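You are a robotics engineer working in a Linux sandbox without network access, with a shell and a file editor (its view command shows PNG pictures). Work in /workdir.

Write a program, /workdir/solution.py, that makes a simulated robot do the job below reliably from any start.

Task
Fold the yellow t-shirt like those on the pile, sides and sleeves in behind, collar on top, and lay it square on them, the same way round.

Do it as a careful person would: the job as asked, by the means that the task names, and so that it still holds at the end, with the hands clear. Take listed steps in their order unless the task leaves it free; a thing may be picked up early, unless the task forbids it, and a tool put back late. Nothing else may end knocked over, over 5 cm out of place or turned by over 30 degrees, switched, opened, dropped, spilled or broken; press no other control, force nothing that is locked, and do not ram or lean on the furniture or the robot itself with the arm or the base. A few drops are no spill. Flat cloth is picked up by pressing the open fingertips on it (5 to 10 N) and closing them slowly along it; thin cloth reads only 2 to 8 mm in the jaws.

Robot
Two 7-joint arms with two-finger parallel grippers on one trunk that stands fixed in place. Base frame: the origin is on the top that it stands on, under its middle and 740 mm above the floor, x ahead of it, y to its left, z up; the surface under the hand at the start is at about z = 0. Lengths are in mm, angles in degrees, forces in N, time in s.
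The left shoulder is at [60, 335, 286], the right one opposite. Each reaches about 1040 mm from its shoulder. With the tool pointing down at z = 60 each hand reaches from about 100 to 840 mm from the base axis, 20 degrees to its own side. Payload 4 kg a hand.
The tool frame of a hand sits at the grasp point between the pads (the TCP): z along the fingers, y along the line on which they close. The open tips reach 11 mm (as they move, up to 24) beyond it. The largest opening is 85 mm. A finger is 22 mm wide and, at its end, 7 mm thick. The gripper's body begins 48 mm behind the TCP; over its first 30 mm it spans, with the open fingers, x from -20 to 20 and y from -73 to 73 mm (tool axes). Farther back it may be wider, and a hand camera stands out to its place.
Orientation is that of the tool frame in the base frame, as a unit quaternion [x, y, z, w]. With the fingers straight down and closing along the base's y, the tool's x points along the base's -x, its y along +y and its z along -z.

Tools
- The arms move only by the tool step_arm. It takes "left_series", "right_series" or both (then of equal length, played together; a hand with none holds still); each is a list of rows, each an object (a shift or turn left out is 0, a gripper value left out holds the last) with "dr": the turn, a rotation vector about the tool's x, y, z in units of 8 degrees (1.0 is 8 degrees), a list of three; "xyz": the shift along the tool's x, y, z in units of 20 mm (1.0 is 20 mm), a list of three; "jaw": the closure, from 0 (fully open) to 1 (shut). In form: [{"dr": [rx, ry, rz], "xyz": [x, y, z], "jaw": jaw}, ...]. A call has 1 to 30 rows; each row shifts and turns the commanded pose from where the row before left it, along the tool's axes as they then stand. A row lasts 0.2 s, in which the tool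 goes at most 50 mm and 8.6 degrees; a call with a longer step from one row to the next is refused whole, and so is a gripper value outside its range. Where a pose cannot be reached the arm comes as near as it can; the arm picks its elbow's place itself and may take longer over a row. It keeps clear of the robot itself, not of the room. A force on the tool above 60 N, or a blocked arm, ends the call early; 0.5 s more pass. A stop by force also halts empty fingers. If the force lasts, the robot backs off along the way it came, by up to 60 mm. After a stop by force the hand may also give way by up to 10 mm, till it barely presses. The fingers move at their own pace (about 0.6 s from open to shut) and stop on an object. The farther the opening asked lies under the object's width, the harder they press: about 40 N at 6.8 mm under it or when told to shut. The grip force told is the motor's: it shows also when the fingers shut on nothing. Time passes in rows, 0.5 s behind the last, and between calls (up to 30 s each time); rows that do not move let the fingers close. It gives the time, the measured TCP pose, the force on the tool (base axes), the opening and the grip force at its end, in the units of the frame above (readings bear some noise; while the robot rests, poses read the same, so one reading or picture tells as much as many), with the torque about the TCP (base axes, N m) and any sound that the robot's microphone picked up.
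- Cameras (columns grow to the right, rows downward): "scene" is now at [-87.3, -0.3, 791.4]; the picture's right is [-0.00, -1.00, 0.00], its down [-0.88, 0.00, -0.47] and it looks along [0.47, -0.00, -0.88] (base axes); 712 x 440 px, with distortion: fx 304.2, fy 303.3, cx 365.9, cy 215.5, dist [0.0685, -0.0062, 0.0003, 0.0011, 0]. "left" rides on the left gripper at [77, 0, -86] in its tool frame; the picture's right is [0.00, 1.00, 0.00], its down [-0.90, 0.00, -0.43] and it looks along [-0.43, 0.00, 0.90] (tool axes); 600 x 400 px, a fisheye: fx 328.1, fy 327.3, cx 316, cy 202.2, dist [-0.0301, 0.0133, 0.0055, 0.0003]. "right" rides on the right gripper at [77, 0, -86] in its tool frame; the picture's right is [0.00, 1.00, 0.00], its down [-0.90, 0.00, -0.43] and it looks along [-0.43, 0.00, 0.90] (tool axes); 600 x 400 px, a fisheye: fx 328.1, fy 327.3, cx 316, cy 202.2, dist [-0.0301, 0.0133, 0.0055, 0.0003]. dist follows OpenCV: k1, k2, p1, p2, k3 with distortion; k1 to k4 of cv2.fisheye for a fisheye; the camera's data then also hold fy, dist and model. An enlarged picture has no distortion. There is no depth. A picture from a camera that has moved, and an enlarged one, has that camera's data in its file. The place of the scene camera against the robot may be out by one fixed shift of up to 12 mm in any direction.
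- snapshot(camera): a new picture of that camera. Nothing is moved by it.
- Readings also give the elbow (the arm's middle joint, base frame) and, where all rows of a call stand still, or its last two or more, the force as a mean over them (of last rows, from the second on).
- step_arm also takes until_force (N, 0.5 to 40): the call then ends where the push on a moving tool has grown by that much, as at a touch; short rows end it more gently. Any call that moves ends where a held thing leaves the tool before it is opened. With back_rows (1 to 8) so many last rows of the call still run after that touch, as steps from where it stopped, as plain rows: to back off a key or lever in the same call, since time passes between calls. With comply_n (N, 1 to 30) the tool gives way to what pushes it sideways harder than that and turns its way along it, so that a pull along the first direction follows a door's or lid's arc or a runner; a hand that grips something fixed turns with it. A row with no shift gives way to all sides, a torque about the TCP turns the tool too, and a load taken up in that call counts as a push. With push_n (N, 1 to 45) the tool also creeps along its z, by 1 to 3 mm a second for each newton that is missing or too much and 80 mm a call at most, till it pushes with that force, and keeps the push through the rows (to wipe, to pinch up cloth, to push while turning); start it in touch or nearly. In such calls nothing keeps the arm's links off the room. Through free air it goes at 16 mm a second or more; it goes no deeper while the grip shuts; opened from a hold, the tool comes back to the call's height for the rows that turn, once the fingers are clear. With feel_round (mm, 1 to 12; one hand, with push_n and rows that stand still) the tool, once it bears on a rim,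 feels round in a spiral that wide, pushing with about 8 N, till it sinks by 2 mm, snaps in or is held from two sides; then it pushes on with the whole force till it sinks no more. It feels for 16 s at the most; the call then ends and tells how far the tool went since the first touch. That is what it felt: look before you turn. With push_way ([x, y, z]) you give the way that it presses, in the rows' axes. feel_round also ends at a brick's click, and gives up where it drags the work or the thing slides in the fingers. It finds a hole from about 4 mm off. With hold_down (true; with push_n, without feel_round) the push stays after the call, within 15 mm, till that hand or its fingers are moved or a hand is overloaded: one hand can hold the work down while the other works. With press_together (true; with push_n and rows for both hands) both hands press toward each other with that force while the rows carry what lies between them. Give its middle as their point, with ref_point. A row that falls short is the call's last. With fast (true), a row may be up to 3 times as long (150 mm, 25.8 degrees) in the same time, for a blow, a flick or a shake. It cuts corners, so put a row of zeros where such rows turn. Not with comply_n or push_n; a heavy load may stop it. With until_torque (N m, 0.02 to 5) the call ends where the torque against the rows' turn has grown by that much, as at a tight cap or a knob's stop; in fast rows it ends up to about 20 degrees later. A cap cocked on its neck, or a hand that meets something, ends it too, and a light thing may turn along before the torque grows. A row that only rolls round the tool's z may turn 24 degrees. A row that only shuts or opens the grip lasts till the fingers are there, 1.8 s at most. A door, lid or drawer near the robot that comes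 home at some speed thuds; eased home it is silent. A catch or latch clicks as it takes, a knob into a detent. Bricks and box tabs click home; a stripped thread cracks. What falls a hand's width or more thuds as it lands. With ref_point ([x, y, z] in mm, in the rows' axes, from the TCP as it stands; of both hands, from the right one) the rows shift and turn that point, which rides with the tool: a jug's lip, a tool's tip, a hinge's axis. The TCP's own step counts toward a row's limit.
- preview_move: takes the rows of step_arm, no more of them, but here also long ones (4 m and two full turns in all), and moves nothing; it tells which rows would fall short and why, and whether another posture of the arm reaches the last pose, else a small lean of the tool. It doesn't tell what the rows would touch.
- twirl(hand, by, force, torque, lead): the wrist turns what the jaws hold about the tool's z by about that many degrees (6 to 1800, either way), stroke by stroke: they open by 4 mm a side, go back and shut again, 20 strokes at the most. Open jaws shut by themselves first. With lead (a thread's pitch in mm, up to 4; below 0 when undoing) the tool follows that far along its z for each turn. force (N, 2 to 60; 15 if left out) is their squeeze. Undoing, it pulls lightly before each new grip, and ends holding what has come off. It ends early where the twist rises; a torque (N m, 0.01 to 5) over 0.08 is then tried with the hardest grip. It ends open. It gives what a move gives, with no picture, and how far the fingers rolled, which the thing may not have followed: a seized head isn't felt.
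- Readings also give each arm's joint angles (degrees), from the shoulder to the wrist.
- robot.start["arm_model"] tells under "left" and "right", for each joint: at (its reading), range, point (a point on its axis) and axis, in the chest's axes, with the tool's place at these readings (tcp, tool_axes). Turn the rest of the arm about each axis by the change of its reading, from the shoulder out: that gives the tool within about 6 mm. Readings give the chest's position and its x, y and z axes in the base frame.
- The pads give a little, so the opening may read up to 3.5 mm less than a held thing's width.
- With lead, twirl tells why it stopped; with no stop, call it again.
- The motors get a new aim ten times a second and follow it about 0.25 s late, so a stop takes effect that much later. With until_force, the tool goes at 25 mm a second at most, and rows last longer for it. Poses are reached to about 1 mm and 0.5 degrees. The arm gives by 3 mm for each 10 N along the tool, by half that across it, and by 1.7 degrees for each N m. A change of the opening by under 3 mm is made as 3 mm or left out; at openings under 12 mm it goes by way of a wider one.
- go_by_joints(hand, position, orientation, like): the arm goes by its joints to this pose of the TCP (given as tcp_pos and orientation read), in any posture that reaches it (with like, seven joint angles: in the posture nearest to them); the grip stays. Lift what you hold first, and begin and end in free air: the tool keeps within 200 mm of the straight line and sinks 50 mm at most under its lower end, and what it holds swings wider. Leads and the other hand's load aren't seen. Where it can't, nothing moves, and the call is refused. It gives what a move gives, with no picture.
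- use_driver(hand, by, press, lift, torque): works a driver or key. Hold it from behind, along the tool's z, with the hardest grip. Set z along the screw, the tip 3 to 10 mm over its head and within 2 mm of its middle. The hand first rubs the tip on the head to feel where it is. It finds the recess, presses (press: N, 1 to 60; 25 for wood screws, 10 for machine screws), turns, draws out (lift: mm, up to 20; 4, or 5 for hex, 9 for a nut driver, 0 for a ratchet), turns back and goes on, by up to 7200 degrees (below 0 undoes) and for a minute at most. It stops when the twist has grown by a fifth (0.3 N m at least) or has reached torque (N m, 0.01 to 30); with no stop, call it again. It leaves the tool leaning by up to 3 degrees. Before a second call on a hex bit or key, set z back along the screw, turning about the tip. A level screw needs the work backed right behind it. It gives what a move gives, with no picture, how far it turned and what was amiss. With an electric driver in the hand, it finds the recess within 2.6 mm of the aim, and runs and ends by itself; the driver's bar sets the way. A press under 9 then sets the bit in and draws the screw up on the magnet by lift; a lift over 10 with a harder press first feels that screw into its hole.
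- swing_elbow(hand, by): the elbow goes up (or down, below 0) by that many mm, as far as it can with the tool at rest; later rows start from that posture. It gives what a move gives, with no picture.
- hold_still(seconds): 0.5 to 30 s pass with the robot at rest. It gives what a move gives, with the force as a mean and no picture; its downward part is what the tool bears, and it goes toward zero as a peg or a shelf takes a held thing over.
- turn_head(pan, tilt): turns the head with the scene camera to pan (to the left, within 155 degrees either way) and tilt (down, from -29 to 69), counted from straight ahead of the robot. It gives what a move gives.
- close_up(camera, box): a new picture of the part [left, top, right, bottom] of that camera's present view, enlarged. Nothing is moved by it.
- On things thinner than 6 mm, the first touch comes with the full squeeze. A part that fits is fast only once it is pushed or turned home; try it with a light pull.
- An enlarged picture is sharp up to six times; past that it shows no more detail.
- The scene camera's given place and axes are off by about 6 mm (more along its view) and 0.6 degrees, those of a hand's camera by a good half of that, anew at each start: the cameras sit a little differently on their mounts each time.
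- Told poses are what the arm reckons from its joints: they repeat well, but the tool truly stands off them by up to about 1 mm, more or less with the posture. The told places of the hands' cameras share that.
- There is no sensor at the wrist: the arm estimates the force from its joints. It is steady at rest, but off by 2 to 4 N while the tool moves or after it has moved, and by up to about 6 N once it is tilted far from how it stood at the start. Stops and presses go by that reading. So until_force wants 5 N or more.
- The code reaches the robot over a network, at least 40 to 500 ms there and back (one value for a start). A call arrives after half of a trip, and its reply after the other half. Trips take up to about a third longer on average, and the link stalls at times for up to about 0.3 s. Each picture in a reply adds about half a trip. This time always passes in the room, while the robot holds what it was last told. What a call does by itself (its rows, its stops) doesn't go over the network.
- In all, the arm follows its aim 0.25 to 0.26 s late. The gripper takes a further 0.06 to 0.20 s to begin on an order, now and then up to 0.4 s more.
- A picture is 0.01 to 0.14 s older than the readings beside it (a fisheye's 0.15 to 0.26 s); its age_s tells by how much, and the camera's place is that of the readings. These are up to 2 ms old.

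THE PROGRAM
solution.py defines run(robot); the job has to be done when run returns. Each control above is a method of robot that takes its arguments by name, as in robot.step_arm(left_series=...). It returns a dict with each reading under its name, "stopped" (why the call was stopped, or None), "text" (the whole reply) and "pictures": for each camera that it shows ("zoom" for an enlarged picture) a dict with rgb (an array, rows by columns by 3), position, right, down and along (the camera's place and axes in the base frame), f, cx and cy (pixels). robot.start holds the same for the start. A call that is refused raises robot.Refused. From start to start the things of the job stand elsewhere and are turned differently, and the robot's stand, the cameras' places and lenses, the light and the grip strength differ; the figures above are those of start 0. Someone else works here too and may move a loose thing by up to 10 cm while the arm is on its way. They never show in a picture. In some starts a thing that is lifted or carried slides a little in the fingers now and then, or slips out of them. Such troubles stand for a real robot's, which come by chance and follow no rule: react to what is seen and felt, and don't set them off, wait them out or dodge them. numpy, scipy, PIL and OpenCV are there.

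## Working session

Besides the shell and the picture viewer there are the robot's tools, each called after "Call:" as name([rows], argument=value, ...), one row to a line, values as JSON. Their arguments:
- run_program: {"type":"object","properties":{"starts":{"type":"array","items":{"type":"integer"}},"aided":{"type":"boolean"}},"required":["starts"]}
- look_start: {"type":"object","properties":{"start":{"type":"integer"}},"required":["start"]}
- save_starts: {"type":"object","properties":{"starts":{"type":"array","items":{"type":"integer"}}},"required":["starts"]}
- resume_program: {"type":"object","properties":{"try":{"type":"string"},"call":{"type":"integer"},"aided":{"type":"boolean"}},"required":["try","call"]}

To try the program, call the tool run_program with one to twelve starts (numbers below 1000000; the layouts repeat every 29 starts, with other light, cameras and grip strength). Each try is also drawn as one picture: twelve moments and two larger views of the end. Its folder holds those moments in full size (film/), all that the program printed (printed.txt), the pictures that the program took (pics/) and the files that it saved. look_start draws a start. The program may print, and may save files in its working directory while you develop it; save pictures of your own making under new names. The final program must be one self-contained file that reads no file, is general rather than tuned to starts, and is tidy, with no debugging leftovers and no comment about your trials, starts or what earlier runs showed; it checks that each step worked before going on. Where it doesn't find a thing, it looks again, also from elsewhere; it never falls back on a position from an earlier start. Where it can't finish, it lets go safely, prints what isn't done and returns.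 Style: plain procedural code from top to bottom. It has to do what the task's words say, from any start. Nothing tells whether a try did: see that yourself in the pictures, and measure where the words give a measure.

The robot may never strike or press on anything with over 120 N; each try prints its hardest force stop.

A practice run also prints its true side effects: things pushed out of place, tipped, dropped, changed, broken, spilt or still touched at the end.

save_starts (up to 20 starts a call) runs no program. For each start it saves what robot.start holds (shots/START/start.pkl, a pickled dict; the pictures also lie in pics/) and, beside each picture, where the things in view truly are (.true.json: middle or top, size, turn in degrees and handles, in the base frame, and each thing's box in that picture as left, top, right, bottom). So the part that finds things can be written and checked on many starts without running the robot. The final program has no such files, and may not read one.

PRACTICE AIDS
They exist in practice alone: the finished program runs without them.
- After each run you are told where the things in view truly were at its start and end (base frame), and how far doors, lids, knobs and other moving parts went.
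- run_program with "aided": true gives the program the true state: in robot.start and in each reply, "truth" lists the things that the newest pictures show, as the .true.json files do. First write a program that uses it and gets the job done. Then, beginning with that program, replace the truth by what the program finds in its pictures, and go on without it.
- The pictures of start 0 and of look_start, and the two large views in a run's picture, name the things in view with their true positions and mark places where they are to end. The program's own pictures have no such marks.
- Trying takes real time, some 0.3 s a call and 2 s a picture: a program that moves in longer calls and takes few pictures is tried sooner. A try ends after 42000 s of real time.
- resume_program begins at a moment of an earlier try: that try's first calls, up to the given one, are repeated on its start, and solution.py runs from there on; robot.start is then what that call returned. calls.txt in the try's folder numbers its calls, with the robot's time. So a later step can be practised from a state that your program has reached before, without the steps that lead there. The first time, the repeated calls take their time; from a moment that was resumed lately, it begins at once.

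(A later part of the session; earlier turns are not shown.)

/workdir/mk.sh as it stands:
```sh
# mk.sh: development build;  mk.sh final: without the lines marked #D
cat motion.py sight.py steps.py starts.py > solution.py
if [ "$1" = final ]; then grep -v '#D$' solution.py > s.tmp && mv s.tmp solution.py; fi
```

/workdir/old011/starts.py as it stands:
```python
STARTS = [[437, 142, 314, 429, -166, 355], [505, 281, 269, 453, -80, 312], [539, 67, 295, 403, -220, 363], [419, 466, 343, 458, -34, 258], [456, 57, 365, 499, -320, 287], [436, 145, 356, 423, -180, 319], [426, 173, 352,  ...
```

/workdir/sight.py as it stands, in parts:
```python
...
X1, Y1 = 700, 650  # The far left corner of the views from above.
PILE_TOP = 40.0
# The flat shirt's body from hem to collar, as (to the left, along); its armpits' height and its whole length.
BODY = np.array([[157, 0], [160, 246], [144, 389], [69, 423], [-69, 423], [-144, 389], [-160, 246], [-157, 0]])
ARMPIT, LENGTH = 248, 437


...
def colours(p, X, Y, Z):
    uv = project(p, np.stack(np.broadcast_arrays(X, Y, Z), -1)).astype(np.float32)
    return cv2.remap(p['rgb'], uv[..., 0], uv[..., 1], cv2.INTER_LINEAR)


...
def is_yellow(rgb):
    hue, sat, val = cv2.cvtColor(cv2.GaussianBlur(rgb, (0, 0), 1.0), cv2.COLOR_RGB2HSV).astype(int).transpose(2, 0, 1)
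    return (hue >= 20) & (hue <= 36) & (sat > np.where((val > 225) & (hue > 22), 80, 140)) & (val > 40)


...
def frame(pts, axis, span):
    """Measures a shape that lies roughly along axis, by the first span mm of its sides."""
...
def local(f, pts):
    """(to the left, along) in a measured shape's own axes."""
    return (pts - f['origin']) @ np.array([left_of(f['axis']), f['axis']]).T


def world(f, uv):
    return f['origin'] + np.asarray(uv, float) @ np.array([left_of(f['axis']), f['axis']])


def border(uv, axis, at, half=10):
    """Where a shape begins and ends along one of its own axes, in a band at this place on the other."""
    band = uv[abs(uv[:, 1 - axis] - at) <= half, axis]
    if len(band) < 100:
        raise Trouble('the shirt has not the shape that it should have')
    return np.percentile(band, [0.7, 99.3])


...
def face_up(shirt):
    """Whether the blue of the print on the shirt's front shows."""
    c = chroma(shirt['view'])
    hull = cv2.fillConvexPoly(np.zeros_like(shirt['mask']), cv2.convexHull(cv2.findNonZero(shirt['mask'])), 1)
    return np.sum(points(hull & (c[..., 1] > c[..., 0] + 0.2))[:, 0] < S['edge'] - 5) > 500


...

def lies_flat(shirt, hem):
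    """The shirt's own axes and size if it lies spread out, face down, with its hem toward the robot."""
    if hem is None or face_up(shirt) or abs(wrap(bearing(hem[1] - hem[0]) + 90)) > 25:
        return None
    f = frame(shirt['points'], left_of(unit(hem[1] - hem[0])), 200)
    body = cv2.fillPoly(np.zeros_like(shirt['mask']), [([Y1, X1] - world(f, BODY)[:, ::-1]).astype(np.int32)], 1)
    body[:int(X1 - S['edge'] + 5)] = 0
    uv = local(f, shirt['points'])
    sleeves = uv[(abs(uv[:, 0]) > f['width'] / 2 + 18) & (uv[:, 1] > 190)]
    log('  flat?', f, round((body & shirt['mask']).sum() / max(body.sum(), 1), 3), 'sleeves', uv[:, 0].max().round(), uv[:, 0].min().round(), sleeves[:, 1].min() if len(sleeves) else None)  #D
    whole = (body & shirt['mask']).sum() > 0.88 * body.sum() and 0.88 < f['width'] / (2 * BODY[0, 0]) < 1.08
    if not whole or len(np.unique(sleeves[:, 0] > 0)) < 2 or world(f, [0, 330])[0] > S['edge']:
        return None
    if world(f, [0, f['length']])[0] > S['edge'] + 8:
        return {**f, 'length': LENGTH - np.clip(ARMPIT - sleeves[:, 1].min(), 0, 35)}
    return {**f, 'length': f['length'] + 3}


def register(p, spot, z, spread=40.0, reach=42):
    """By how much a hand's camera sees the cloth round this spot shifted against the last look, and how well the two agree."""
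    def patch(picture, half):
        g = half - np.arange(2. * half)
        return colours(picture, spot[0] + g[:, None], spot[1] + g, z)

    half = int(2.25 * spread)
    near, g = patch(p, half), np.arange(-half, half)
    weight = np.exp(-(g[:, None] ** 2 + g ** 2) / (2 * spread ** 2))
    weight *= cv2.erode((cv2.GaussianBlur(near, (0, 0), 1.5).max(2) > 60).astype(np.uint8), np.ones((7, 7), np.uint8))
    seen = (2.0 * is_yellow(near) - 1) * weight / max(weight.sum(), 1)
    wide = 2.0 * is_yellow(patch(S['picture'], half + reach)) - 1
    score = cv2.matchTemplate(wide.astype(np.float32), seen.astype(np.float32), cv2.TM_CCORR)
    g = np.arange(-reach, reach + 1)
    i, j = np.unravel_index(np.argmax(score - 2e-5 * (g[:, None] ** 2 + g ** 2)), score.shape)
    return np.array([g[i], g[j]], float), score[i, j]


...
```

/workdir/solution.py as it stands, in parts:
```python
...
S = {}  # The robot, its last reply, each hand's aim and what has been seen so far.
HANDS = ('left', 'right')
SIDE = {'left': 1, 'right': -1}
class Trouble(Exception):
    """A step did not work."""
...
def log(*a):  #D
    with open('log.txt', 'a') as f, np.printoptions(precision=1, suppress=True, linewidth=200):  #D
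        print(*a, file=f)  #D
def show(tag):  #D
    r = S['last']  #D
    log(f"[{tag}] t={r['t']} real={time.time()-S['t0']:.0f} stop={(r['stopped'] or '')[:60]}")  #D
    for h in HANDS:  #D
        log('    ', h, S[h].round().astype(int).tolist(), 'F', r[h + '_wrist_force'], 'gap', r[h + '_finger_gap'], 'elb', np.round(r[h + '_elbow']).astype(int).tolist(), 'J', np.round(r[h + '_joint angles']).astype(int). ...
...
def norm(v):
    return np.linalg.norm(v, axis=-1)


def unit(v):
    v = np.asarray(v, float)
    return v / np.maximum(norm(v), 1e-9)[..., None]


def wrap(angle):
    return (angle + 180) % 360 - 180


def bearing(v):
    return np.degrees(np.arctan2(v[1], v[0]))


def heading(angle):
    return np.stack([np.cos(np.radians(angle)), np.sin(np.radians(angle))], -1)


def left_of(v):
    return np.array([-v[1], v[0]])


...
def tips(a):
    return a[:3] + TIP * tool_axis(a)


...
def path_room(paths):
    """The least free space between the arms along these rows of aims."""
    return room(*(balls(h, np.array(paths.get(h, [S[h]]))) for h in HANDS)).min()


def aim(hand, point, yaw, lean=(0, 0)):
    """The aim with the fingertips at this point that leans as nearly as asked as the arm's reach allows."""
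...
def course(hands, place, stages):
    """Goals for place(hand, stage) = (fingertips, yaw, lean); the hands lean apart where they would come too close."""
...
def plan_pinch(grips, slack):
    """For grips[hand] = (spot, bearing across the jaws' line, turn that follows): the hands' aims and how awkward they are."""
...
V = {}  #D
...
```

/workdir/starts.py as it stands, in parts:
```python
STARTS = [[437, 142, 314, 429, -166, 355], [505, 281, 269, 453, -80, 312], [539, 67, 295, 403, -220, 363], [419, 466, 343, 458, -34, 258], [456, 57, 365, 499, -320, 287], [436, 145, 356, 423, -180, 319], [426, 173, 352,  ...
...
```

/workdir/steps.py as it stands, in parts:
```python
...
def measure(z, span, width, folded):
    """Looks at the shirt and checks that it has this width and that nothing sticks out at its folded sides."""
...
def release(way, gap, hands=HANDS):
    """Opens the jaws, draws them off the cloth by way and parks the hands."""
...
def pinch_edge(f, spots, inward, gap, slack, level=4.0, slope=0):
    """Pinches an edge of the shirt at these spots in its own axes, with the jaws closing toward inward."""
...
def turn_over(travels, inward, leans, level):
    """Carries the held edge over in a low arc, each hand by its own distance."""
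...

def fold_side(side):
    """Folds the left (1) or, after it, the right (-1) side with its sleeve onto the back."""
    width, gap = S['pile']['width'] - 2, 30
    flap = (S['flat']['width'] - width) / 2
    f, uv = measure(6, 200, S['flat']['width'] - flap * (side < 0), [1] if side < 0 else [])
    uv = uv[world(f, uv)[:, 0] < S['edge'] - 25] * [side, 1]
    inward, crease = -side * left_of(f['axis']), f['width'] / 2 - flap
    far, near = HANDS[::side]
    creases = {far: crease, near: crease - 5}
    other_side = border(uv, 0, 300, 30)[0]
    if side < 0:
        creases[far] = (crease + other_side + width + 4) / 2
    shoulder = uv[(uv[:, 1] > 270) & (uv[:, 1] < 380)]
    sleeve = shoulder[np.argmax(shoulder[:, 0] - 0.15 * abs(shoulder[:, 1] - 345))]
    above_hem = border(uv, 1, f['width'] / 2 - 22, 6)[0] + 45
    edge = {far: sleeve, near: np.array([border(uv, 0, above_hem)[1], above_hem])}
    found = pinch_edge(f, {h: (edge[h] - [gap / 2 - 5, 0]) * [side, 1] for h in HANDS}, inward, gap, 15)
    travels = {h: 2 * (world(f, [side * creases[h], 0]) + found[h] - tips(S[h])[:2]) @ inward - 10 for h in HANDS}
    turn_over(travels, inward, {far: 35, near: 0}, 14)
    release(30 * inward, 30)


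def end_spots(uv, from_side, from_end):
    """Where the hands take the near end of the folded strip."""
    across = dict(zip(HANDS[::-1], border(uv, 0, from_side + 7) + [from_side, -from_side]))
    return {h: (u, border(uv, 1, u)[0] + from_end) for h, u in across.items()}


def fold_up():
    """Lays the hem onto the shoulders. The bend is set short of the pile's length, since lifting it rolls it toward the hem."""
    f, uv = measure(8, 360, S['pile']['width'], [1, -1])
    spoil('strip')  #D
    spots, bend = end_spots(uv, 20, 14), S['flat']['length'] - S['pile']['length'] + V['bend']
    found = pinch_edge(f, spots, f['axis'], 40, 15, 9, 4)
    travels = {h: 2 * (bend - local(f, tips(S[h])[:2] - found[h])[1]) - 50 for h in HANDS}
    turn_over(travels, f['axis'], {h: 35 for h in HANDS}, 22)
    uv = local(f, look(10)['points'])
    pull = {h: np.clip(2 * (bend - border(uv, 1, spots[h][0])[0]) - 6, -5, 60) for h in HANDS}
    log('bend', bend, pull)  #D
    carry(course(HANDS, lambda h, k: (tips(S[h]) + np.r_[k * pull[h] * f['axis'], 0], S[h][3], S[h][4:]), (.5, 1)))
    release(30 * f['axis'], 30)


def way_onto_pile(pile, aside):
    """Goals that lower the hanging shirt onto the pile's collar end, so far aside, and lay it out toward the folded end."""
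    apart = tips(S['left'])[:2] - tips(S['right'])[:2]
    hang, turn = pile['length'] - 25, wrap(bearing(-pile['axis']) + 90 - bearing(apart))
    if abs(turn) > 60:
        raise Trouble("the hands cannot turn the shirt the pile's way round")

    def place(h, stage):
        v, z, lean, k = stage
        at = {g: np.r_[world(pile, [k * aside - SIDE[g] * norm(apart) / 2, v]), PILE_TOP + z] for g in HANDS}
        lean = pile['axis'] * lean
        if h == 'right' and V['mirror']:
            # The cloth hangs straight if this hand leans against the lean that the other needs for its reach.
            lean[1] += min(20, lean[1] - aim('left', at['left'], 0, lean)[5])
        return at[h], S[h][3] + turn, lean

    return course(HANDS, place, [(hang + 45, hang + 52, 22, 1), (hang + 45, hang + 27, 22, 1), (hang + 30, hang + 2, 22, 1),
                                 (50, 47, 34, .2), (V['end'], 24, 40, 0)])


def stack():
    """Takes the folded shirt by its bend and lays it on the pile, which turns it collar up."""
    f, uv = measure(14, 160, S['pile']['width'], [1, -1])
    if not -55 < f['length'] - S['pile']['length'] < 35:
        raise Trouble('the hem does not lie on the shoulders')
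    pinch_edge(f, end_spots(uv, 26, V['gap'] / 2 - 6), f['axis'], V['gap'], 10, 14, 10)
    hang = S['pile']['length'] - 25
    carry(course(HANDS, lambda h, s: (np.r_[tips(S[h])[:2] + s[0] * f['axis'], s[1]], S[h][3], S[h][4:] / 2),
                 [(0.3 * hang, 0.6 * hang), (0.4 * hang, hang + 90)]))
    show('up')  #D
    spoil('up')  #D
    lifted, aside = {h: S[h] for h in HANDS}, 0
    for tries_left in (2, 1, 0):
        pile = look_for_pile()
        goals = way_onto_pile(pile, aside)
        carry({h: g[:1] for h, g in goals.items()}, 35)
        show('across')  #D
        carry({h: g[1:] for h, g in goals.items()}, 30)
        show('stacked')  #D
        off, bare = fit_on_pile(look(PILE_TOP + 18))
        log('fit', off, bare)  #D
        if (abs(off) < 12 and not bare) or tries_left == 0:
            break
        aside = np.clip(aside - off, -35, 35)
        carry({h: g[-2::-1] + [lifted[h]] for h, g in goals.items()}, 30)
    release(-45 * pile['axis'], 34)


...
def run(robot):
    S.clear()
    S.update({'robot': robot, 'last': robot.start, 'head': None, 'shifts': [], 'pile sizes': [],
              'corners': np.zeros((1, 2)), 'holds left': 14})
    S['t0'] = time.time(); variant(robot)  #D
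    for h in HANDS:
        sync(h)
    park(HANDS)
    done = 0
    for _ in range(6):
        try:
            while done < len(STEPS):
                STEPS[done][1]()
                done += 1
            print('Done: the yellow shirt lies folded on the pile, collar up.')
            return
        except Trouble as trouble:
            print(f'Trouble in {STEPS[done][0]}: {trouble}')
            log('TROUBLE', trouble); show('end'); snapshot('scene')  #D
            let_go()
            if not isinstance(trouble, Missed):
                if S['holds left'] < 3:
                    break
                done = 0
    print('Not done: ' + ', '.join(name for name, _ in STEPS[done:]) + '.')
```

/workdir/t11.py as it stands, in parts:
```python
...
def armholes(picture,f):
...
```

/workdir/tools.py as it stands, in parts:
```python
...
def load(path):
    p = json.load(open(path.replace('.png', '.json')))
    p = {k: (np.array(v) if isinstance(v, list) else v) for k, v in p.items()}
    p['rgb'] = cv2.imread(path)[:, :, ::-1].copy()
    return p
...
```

View /workdir/v/a.jpg

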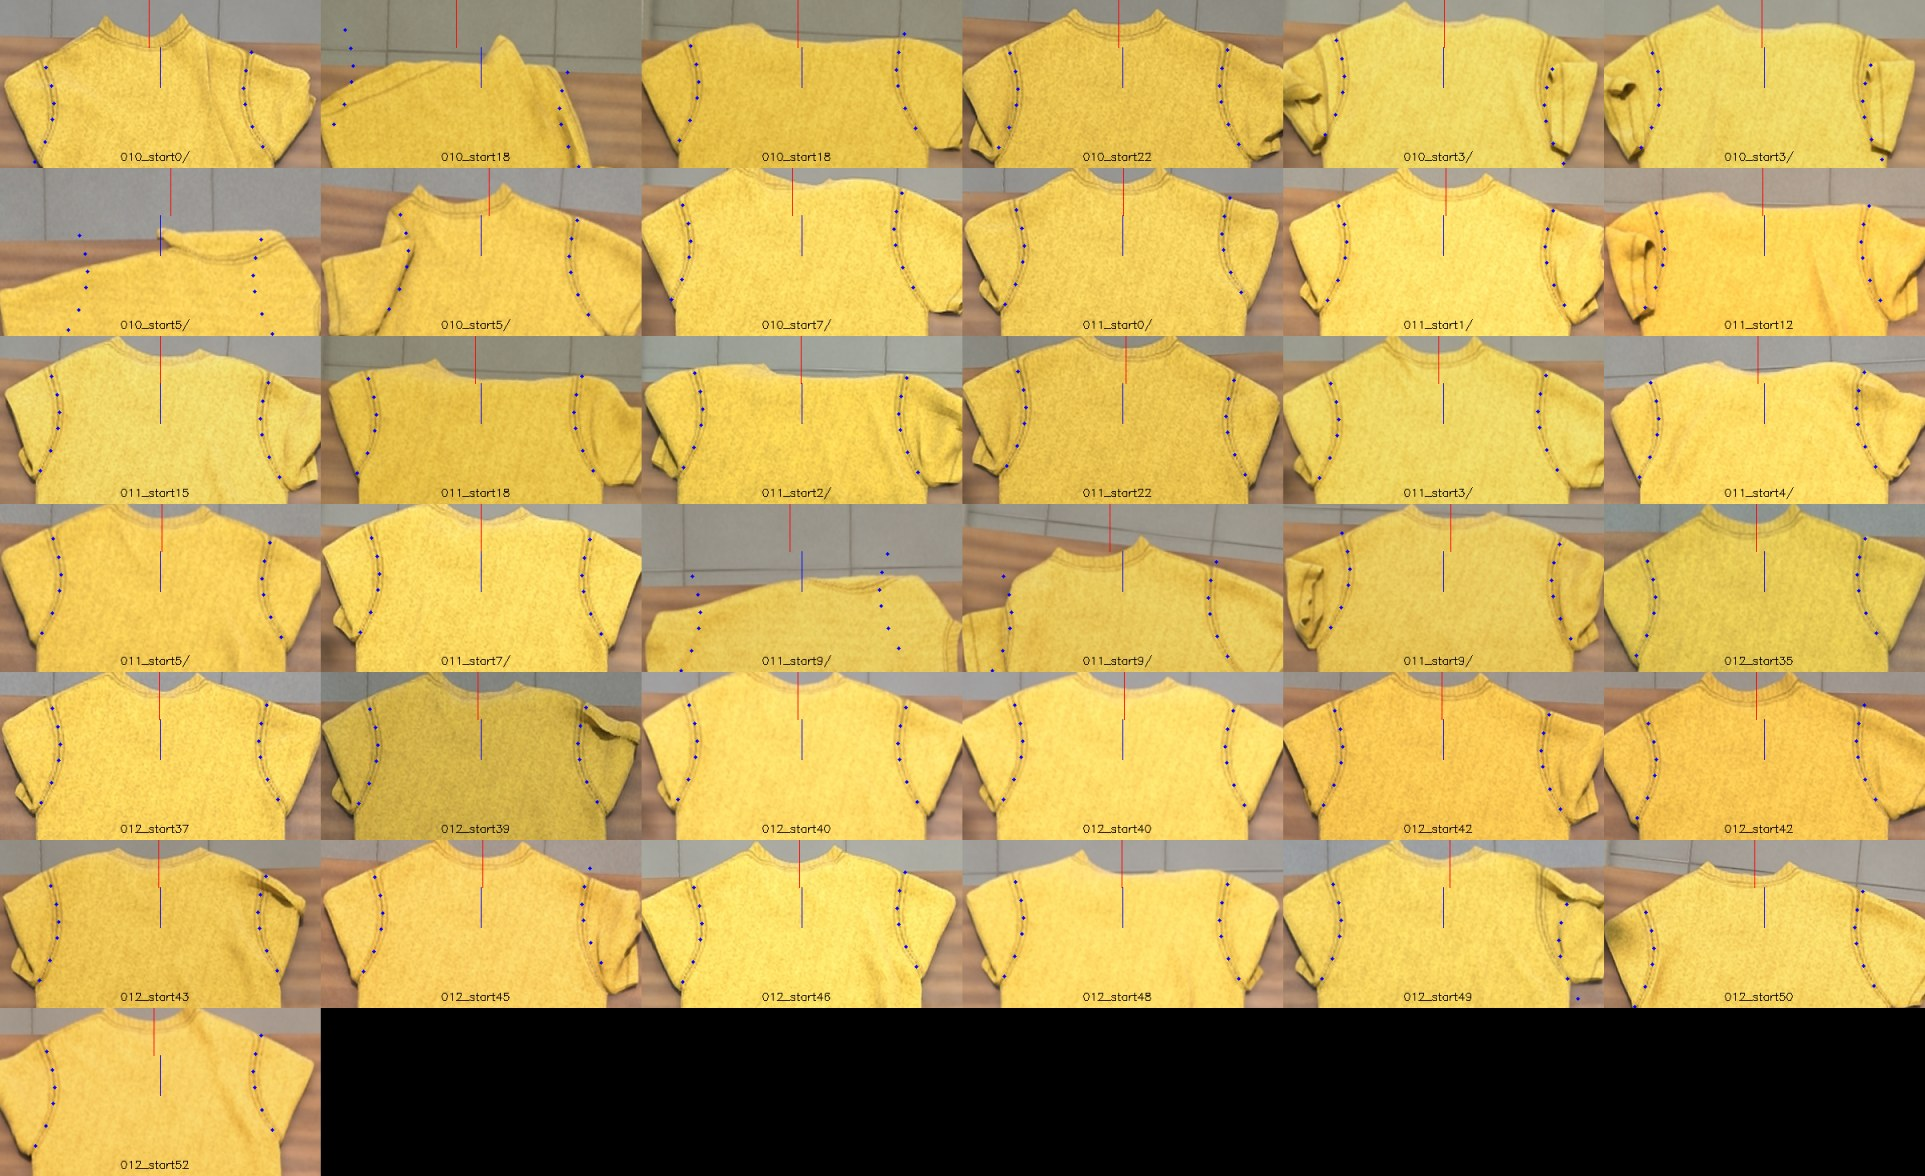

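```bash
cd /workdir; python - <<'E'
import re
s=open('sight.py').read()
s=s.replace('''# The flat shirt's body from hem to collar, as (to the left, along); its armpits' height and its whole length.
''','''# The flat shirt's body and the left armhole's seam on its back, as (to the left, along from the hem); its whole length.
''').replace('''ARMPIT, LENGTH = 248, 437
''','''SEAM = np.array([[148, 272], [135, 297], [126, 325], [124, 345], [127, 367], [134, 390]])
LENGTH = 434
''')
a=s.index('def lies_flat'); b=s.index('def register')
s=s[:a]+'''def armholes(f):
    """How far the armholes' seams lie to the left of their place, how far each lies beyond it, and whether both show."""
    v, u = np.mgrid[230:440, -200:201]
    rgb = colours(S['picture'], *world(f, np.stack([u, v], -1)).transpose(2, 0, 1), 4)
    grey = np.log(cv2.GaussianBlur(rgb[..., :2].sum(2, dtype=np.float32), (0, 0), 2) + 1)
    dark = np.minimum(cv2.morphologyEx(grey, cv2.MORPH_BLACKHAT, np.ones((1, 19), np.uint8)), 0.15)
    dark *= cv2.erode(is_yellow(rgb).astype(np.uint8), np.ones((5, 5), np.uint8))
    arc = cv2.polylines(np.zeros((120, 36), np.float32), [SEAM - [118, 271]], False, 1, 7)
    arc = (arc - arc.mean()) / arc.sum()
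    scores = np.array([cv2.matchTemplate(dark[:, ::side][:, 290:382], arc, cv2.TM_CCORR)[:, ::side] for side in (1, -1)])
    column = np.argmax(scores.max(1).sum(0))
    log('  seams', column - 28, scores[..., column].argmax(1) - 41, (100 * scores[..., column].max(1)))  #D
    if scores[..., column].max(1).min() < 0.01:
        return 0, np.zeros(2), False
    return column - 28, scores[..., column].argmax(1) - 41, True


def lies_flat(shirt, hem, fussy):
    """The shirt's own axes and size if it lies spread out, face down, with its hem toward the robot.
    If fussy, both armholes must also lie their full way from the hem, so that none of it is rolled under."""
    if hem is None or face_up(shirt) or abs(wrap(bearing(hem[1] - hem[0]) + 90)) > 25:
        return None
    f = frame(shirt['points'], left_of(unit(hem[1] - hem[0])), 200)
    body = cv2.fillPoly(np.zeros_like(shirt['mask']), [([Y1, X1] - world(f, BODY)[:, ::-1]).astype(np.int32)], 1)
    body[:int(X1 - S['edge'] + 5)] = 0
    uv = local(f, shirt['points'])
    sleeves = uv[(abs(uv[:, 0]) > f['width'] / 2 + 18) & (uv[:, 1] > 190)]
    log('  flat?', f, round((body & shirt['mask']).sum() / max(body.sum(), 1), 3), 'sleeves', uv[:, 0].max().round(), uv[:, 0].min().round(), sleeves[:, 1].min() if len(sleeves) else None)  #D
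    whole = (body & shirt['mask']).sum() > 0.88 * body.sum() and 0.88 < f['width'] / (2 * BODY[0, 0]) < 1.08
    if not whole or len(np.unique(sleeves[:, 0] > 0)) < 2 or world(f, [0, 330])[0] > S['edge']:
        return None
    aside, along, seen = armholes(f)
    if fussy and (not seen or along.min() < -13):
        return None
    return {**f, 'collar aside': 1.3 * aside, 'length': LENGTH + along.mean()}


'''+s[b:]
open('sight.py','w').write(s)

s=open('steps.py').read()
s=s.replace("lies_flat(shirt, hem)","lies_flat(shirt, hem, fussy=S['holds left'] > 9)").replace("'holds left': 14","'holds left': 18")
s=s.replace("V['bend']","10").replace("V['gap'] / 2 - 6","12").replace("V['gap']","36").replace("V['end']","20").replace(" and V['mirror']","")
s=s.replace("abs(off) < 12 and","abs(off) < 18 and")
a=s.index('def fold_side'); b=s.index('def end_spots')
s=s[:a]+'''def fold_side(side):
    """Folds the left (1) or, after it, the right (-1) side with its sleeve onto the back.
    The creases lie evenly about the collar and draw in toward the hem, which is to end up hidden."""
    flat, width, taper, gap = S['flat'], S['pile']['width'], 12, 30
    f, uv = measure(6, 200, flat['width'], []) if side > 0 else measure(6, 200, (flat['width'] + width - taper) / 2, [1])
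    uv = uv[world(f, uv)[:, 0] < S['edge'] - 25] * [side, 1]
    far, near = HANDS[::side]
    inward = -side * left_of(f['axis'])
    shoulder = uv[(uv[:, 1] > 270) & (uv[:, 1] < 380)]
    sleeve = shoulder[np.argmax(shoulder[:, 0] - 0.15 * abs(shoulder[:, 1] - 345))]
    above_hem = border(uv, 1, f['width'] / 2 - 22, 6)[0] + 45
    across = border(uv, 0, above_hem)
    if side > 0:
        creases = {far: flat['collar aside'] + width / 2, near: across.mean() + width / 2 - taper}
    else:
        creases = {far: border(uv, 0, 320, 30)[0] + width + 2, near: across[0] + width - 2 * taper}
    edge = {far: sleeve, near: np.array([across[1], above_hem])}
    found = pinch_edge(f, {h: (edge[h] - [gap / 2 - 5, 0]) * [side, 1] for h in HANDS}, inward, gap, 15)
    travels = {h: 2 * (world(f, [side * creases[h], 0]) + found[h] - tips(S[h])[:2]) @ inward - 10 for h in HANDS}
    turn_over(travels, inward, {far: 35, near: 0}, 14)
    release(30 * inward, 30)


'''+s[b:]
s=s.replace("measure(8, 360, S['pile']['width'], [1, -1])","measure(8, 360, S['pile']['width'] - 10, [1, -1])").replace("measure(14, 160, S['pile']['width'], [1, -1])","measure(14, 160, S['pile']['width'] - 3, [1, -1])")
open('steps.py','w').write(s)
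E
sh mk.sh; cat > t12.py <<'E'
import pickle
from tools import *
import solution as m
flats=pickle.load(open('flats.pkl','rb'))
m.log=lambda *a: print('   ',*a,end='') if a[0]=='  seams' else None
np.set_printoptions(precision=1,suppress=True)
for z,e,f in flats:
    m.S['picture']=load(z); print(z[5:],end=''); print(m.armholes(f)[2])
E
python t12.py; cat fake2.py
```

```text
010_start0/pics/052_zoom.png      seams 12 [-41 -31] [3.7 1.9]True
010_start0/pics/066_zoom.png      seams 6 [-17 -17] [4.6 4.8]True
010_start18/pics/023_zoom.png      seams 26 [ 28 -41] [0.2 4.5]False
010_start18/pics/052_zoom.png      seams 6 [-10   7] [4.9 4.5]True
010_start22/pics/055_zoom.png      seams 5 [-16 -10] [4.7 4.9]True
010_start3/pics/056_zoom.png      seams -1 [  1 -35] [3.8 4.2]True
010_start3/pics/072_zoom.png      seams 5 [-15 -23] [4.2 3.3]True
010_start5/pics/038_zoom.png      seams 8 [-32 -40] [0.1 0.3]False
010_start5/pics/056_zoom.png      seams -26 [-25 -24] [4.9 0.1]False
010_start7/pics/055_zoom.png      seams 10 [15 19] [2.1 4.6]True
011_start0/pics/058_zoom.png      seams -1 [-3 11] [5.5 4.5]True
011_start0/pics/059_zoom.png      seams -1 [-4 11] [5.5 4.5]True
011_start1/pics/057_zoom.png      seams -3 [ 2 -4] [4.6 4.9]True
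011_start1/pics/058_zoom.png      seams -3 [ 1 -5] [4.6 4.9]True
011_start12/pics/057_zoom.png      seams 2 [-9  1] [1.6 3.2]True
011_start12/pics/058_zoom.png      seams 2 [-9  2] [1.6 2.8]True
011_start15/pics/056_zoom.png      seams 0 [ 2 -7] [4.7 3.9]True
011_start15/pics/057_zoom.png      seams 1 [ 1 -6] [5.  3.6]True
011_start18/pics/056_zoom.png      seams 7 [-4 -2] [4.3 2.9]True
011_start18/pics/057_zoom.png      seams 8 [-6 -1] [4.3 2.9]True
011_start2/pics/057_zoom.png      seams 2 [-1 -4] [5.1 3.5]True
011_start2/pics/058_zoom.png      seams 2 [-1 -4] [5.1 3.4]True
011_start22/pics/057_zoom.png      seams -5 [ 9 -6] [4.  4.9]True
011_start22/pics/058_zoom.png      seams -4 [ 7 -6] [4.2 4.9]True
011_start3/pics/057_zoom.png      seams 7 [-10   1] [4.8 4.2]True
011_start3/pics/058_zoom.png      seams 7 [-10   2] [4.8 4.2]True
011_start4/pics/073_zoom.png      seams 9 [-11   4] [4.1 3.9]True
011_start4/pics/074_zoom.png      seams 9 [-10   3] [4.  3.8]True
011_start5/pics/057_zoom.png      seams -2 [7 2] [4.8 4.8]True
011_start5/pics/058_zoom.png      seams -2 [7 2] [4.9 4.9]True
011_start7/pics/057_zoom.png      seams 0 [10  8] [4.5 4.7]True
011_start7/pics/058_zoom.png      seams 0 [11  8] [4.5 4.7]True
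011_start9/pics/040_zoom.png      seams 3 [-41  46] [0.8 0.1]False
011_start9/pics/057_zoom.png      seams 16 [-41 -25] [0.9 4. ]False
011_start9/pics/265_zoom.png      seams -9 [16  2] [3.7 4.6]True
011_start9/pics/266_zoom.png      seams -10 [16  1] [3.6 4.7]True
012_start35/pics/099_zoom.png      seams 10 [-20   7] [4.2 4.3]True
012_start35/pics/101_zoom.png      seams 11 [-21   8] [4.4 4.1]True
012_start37/pics/065_zoom.png      seams 1 [4 8] [5.7 4.9]True
012_start37/pics/067_zoom.png      seams 1 [4 7] [5.7 4.9]True
012_start39/pics/064_zoom.png      seams 4 [5 6] [6.  4.3]True
012_start39/pics/066_zoom.png      seams 4 [4 6] [6.  4.3]True
012_start40/pics/064_zoom.png      seams 5 [10  6] [4.2 4.5]True
012_start40/pics/066_zoom.png      seams 6 [10  8] [4.4 4.2]True
012_start40/pics/291_zoom.png      seams -2 [11  2] [4.3 3.9]True
012_start40/pics/293_zoom.png      seams -1 [10  2] [4.5 3.7]True
012_start42/pics/064_zoom.png      seams 2 [ 1 -4] [5.8 3.2]True
012_start42/pics/066_zoom.png      seams 3 [ 0 -3] [5.8 3.1]True
012_start42/pics/210_zoom.png      seams 11 [-15  12] [5.  3.3]True
012_start42/pics/212_zoom.png      seams 11 [-15  12] [5.  3.4]True
012_start43/pics/064_zoom.png      seams 3 [-8  6] [5.8 2.9]True
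012_start43/pics/066_zoom.png      seams 3 [-7  6] [5.9 2.9]True
012_start43/pics/079_zoom.png      seams -2 [2 1] [6.1 2.8]True
012_start45/pics/064_zoom.png      seams -2 [ 5 14] [4.6 2. ]True
012_start45/pics/066_zoom.png      seams -2 [ 5 -4] [4.5 1.9]True
012_start46/pics/064_zoom.png      seams 3 [-13   7] [4.4 3.7]True
012_start46/pics/066_zoom.png      seams 3 [-12   9] [4.4 3.6]True
012_start48/pics/065_zoom.png      seams 2 [-6 -7] [4.5 3.9]True
012_start48/pics/067_zoom.png      seams 2 [-6 -7] [4.7 3.9]True
012_start49/pics/064_zoom.png      seams 5 [-7 14] [5.3 2. ]True
012_start49/pics/066_zoom.png      seams 6 [-7 12] [5.1 2.1]True
012_start50/pics/064_zoom.png      seams 13 [-41 -12] [2.4 3.9]True
012_start50/pics/066_zoom.png      seams 12 [-40 -14] [2.3 4.2]True
012_start52/pics/197_zoom.png      seams 8 [-5 15] [4.4 3.9]True
012_start52/pics/199_zoom.png      seams 8 [-6 14] [4.4 3.9]True
"""Kinematic dry run of the whole pipeline with real pictures."""
import sys, glob, os, numpy as np, cv2, json, pickle
from fake import Fake
from tools import load
import solution as m
n=int(sys.argv[1]); d=f'runs/011_start{n}/pics/'
if os.path.exists('log.txt'): os.remove('log.txt')
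zs=sorted(glob.glob(d+'*zoom.png')); zs=zs+zs[-1:]*3; scene=load(sorted(glob.glob(d+'*scene.png'))[1])
class F2(Fake):
    def snapshot(s,camera): return {'pictures':{camera:scene}}
    def close_up(s,camera,box):
        k=s.k; s.k+=1
        return {'pictures':{'zoom':load(zs[k%len(zs)])}}
m.register=lambda *a:(np.zeros(2),.9)
m.raise_elbow=lambda h:None; m.has_moved=lambda p:False
m.sag=lambda:10
if len(sys.argv)>2:
    v=m.variant
    m.variant=lambda r:(v(r),m.V.update(spoil=sys.argv[2]))
r=F2(n); m.run(r)
for l in open('log.txt'):
    if not l.startswith(('  pile','  option')) and 'edges' not in l and 'register' not in l: print(l.split(' F [')[0].rstrip()[:220].replace('np.float64','').replace('array',''))
os.remove('log.txt')
```

Call:
save_starts(starts=[55,59,62])

```text
shots/55: start.pkl, pics/000_scene.true.json, pics/000_right.true.json, pics/000_left.true.json
shots/59: start.pkl, pics/000_scene.true.json, pics/000_right.true.json, pics/000_left.true.json
shots/62: start.pkl, pics/000_scene.true.json, pics/000_right.true.json, pics/000_left.true.json
```

```bash
cd /workdir; python - <<'E'
import pickle
P=[]
for n in (55,59,62):
    s=pickle.load(open(f'shots/{n}/start.pkl','rb')); P.append([float(x) for x in list(s['left_tcp_pos'])+list(s['right_tcp_pos'])])
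print(P)
open('starts.py','w').write(f'''STARTS = {P}  #D
V = {{}}  #D
def variant(robot):  #D
    p = np.array(list(robot.start['left_tcp_pos']) + list(robot.start['right_tcp_pos']))  #D
    V['spoil'] = 'pile' if norm(np.array(STARTS) - p).min() < 2 else None  #D
    log(V)  #D
def spoil(at):  #D
    if V['spoil'] == at:  #D
        V['spoil'] = None  #D
        raise Trouble('spoiled at ' + at)  #D
''')
E
sh mk.sh; python -m pyflakes solution.py; python fake2.py 18 | tail -62
```

```text
[[448.6, 101.5, 299.2, 369.7, -274.0, 363.6], [384.0, 254.0, 348.0, 373.7, -44.3, 354.6], [454.7, 64.9, 365.4, 472.3, -269.2, 288.9]]
     left [482, 205, 24, 2, 0, 0]
     right [171, 151, 24, 2, 0, 0]
[pinched] t=62.3 real=11 stop=
     left [483, 192, 35, 2, 0, 0]
     right [171, 138, 35, 2, 0, 0]
[over] t=65.0 real=11 stop=
     left [488, 56, 34, 2, -1, 35]
     right [174, 55, 38, 2, 0, 0]
[clear] t=67.3 real=11 stop=
     left [470, 270, 260, 0, 0, 0]
     right [470, -400, 260, 0, 0, 0]
measure {'origin': ([133.1, -18.1]), 'axis': ([1., 0.]), 'width': (238.64085296426433), 'length': (405.3206944622137)} wanted 234 bulge 4 [[-117.0, 116.0], [-119.0, 118.0], [-120.0, 119.0], 
edge {'left': ([-108.2,   52. ]), 'right': ([-179.6,  338.6])} {'left': ([ 189.4, -124.1,   25. ,    2.3,   -0. ,   -0. ]), 'right': ([ 478.6, -184. ,   25. ,    2.3,   -0. ,   -0. ])} 1
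[pressed] t=71.7 real=11 stop=
     left [189, -124, 24, 2, 0, 0]
     right [479, -184, 24, 2, 0, 0]
[pinched] t=73.8 real=11 stop=
     left [189, -111, 35, 2, 0, 0]
     right [478, -171, 35, 2, 0, 0]
[over] t=76.5 real=11 stop=
     left [185, -6, 38, 2, 0, 0]
     right [469, 46, 34, 2, 1, -35]
[clear] t=78.8 real=11 stop=
     left [470, 270, 260, 0, 0, 0]
     right [470, -400, 260, 0, 0, 0]
measure {'origin': ([131.2,   9.1]), 'axis': ([1. , 0.1]), 'width': (177.43239066721554), 'length': (408.84673346035174)} wanted 169 bulge 5 [[-87.0, 86.0], [-90.0, 88.0], [-86.0, 87.0], [-9
edge {'right': ((-66.44791279921415), (16.66155759989558)), 'left': ((66.33117026780236), (13.742042837925025))} {'left': ([139.5,  76.3,  25. ,  94.7,  -0. ,   0. ]), 'right'
[pressed] t=83.4 real=12 stop=
     left [138, 76, 24, 95, 4, 0]
     right [152, -56, 24, -85, 4, 0]
[pinched] t=85.5 real=12 stop=
     left [156, 78, 36, 95, 4, 0]
     right [170, -54, 36, -85, 4, 0]
[over] t=89.0 real=12 stop=
     left [507, 106, 42, 95, -35, -3]
     right [513, -27, 43, -85, -31, -1]
bend 225.1899609524847 {'left': (22.7096769542336), 'right': (21.866025805902666)}
[clear] t=92.4 real=12 stop=
     left [470, 270, 260, 0, 0, 0]
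     right [470, -400, 260, 0, 0, 0]
measure {'origin': ([340. ,  19.3]), 'axis': ([1. , 0.1]), 'width': (184.52162383077666), 'length': (199.7463619628616)} wanted 176 bulge 2 [[-93.0, 91.0], [-92.0, 93.0], [-92.0, 92.0], [42.
edge {'right': ((-66.34084405539018), (14.703020885398011)), 'left': ((65.12440070562266), (17.781697684104255))} {'left': ([348.1,  86.3,  25. , -81.6,   1.5,  -9.9]), 'right
[pressed] t=96.8 real=12 stop=
     left [344, 83, 28, -82, 11, -8]
     right [361, -42, 28, -82, 8, 11]
[pinched] t=98.9 real=12 stop=
     left [360, 86, 39, -82, 11, -8]
     right [377, -40, 39, -82, 8, 11]
[up] t=101.0 real=12 stop=
     left [438, 97, 304, -82, 6, -10]
     right [454, -29, 304, -82, 3, 12]
[across] t=104.9 real=13 stop=
     left [177, -367, 303, -88, -22, -22]
     right [179, -502, 304, -88, -22, 20]
[stacked] t=108.0 real=13 stop=
     left [390, -360, 84, -88, -16, -29]
     right [401, -497, 81, -88, -40, 19]
fit 4.121534252697913 False
[clear] t=110.3 real=13 stop=
     left [470, 270, 260, 0, 0, 0]
     right [470, -400, 260, 0, 0, 0]
final 4.121534252697913 False [ 0.9  9.8  6.2 30.7] True
python3.13: No module named pyflakes
```

```bash
cd /workdir; cat > t13.py <<'E'
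import numpy as np, solution as m
from solution import *
m.log=lambda *a:None
for x,y,ang in ((135,0,0),(135,70,3),(165,0,3),(125,30,-2)):
  for half in (66,55,50,45):
    S.update(left=aim('left',[470,270,236],0),right=aim('right',[470,-400,236],0))
    f={'origin':np.array([x,y]),'axis':heading(ang)}
    plan,cost=plan_pinch({h:(world(f,[SIDE[h]*half,14]),bearing(left_of(f['axis'])),0) for h in HANDS},15)
    S.update(plan)
    def place(h,k):
        z=22+.4*400*(1-abs(2*k-1)**1.6)
        return np.r_[tips(S[h])[:2]+f['axis']*390*k,z],S[h][3],S[h][4:]*(1-k)-f['axis']*35*k
    g=course(HANDS,place,np.linspace(.1,1,10))
    print(x,y,half,{h:a.round().tolist() for h,a in plan.items()},round(cost),round(path_room({h:[a] for h,a in plan.items()})),round(path_room(g)),[g[h][-1][4:].round().tolist() for h in HANDS])
E
python t13.py
```

```text
135 0 66 {'left': [149.0, 66.0, 25.0, 90.0, 0.0, 0.0], 'right': [149.0, -66.0, 25.0, -90.0, 0.0, 0.0]} 73 24 24 [[-29.0, -4.0], [-29.0, 4.0]]
135 0 55 {'left': [149.0, 55.0, 25.0, 90.0, 0.0, 0.0], 'right': [149.0, -55.0, 25.0, -90.0, 0.0, 5.0]} 70 29 20 [[-27.0, -2.0], [-27.0, 2.0]]
135 0 50 {'left': [149.0, 50.0, 25.0, 90.0, -0.0, -5.0], 'right': [149.0, -50.0, 25.0, -90.0, 0.0, 5.0]} 73 29 21 [[-29.0, -7.0], [-29.0, 7.0]]
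135 0 45 {'left': [149.0, 45.0, 25.0, 90.0, -0.0, -5.0], 'right': [149.0, -45.0, 25.0, -75.0, -3.0, 10.0]} 105 28 21 [[-29.0, -7.0], [-29.0, 7.0]]
135 70 66 {'left': [146.0, 137.0, 25.0, 93.0, -1.0, 10.0], 'right': [152.0, 5.0, 25.0, -87.0, -1.0, 15.0]} 90 51 28 [[-35.0, -2.0], [-21.0, 6.0]]
135 70 55 {'left': [146.0, 126.0, 25.0, 93.0, -1.0, 10.0], 'right': [152.0, 16.0, 25.0, -87.0, -1.0, 15.0]} 87 29 20 [[-35.0, -2.0], [-19.0, 4.0]]
135 70 50 {'left': [146.0, 121.0, 25.0, 93.0, -1.0, 10.0], 'right': [152.0, 21.0, 25.0, -83.0, -2.0, 20.0]} 96 29 22 [[-35.0, -2.0], [-21.0, 8.0]]
135 70 45 {'left': [147.0, 116.0, 25.0, 93.0, -0.0, 5.0], 'right': [151.0, 26.0, 25.0, -87.0, -1.0, 20.0]} 102 28 21 [[-35.0, -5.0], [-21.0, 9.0]]
165 0 66 {'left': [176.0, 67.0, 25.0, 93.0, -0.0, 0.0], 'right': [182.0, -65.0, 25.0, -87.0, -0.0, 5.0]} 70 51 28 [[-27.0, -8.0], [-21.0, 4.0]]
165 0 55 {'left': [176.0, 56.0, 25.0, 93.0, -0.0, 0.0], 'right': [182.0, -54.0, 25.0, -87.0, -0.0, 5.0]} 70 29 20 [[-25.0, -4.0], [-21.0, 6.0]]
165 0 50 {'left': [176.0, 51.0, 25.0, 93.0, 0.0, -5.0], 'right': [182.0, -49.0, 25.0, -87.0, -0.0, 5.0]} 73 29 22 [[-25.0, -6.0], [-21.0, 6.0]]
165 0 45 {'left': [177.0, 46.0, 25.0, 93.0, 0.0, -5.0], 'right': [181.0, -44.0, 25.0, -87.0, -1.0, 10.0]} 79 29 21 [[-27.0, -11.0], [-21.0, 7.0]]
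125 30 66 {'left': [141.0, 95.0, 25.0, 88.0, 0.0, 5.0], 'right': [137.0, -36.0, 25.0, -92.0, 0.0, 5.0]} 79 24 24 [[-31.0, -1.0], [-31.0, 5.0]]
125 30 55 {'left': [141.0, 84.0, 25.0, 88.0, 0.0, 0.0], 'right': [137.0, -25.0, 25.0, -92.0, 0.0, 5.0]} 78 29 20 [[-31.0, -3.0], [-29.0, 3.0]]
125 30 50 {'left': [141.0, 79.0, 25.0, 88.0, 0.0, 0.0], 'right': [137.0, -20.0, 25.0, -92.0, 0.0, 10.0]} 74 29 21 [[-31.0, -4.0], [-31.0, 8.0]]
125 30 45 {'left': [141.0, 74.0, 25.0, 88.0, 0.0, 0.0], 'right': [137.0, -15.0, 25.0, -77.0, -3.0, 15.0]} 108 28 21 [[-31.0, -6.0], [-31.0, 8.0]]
```

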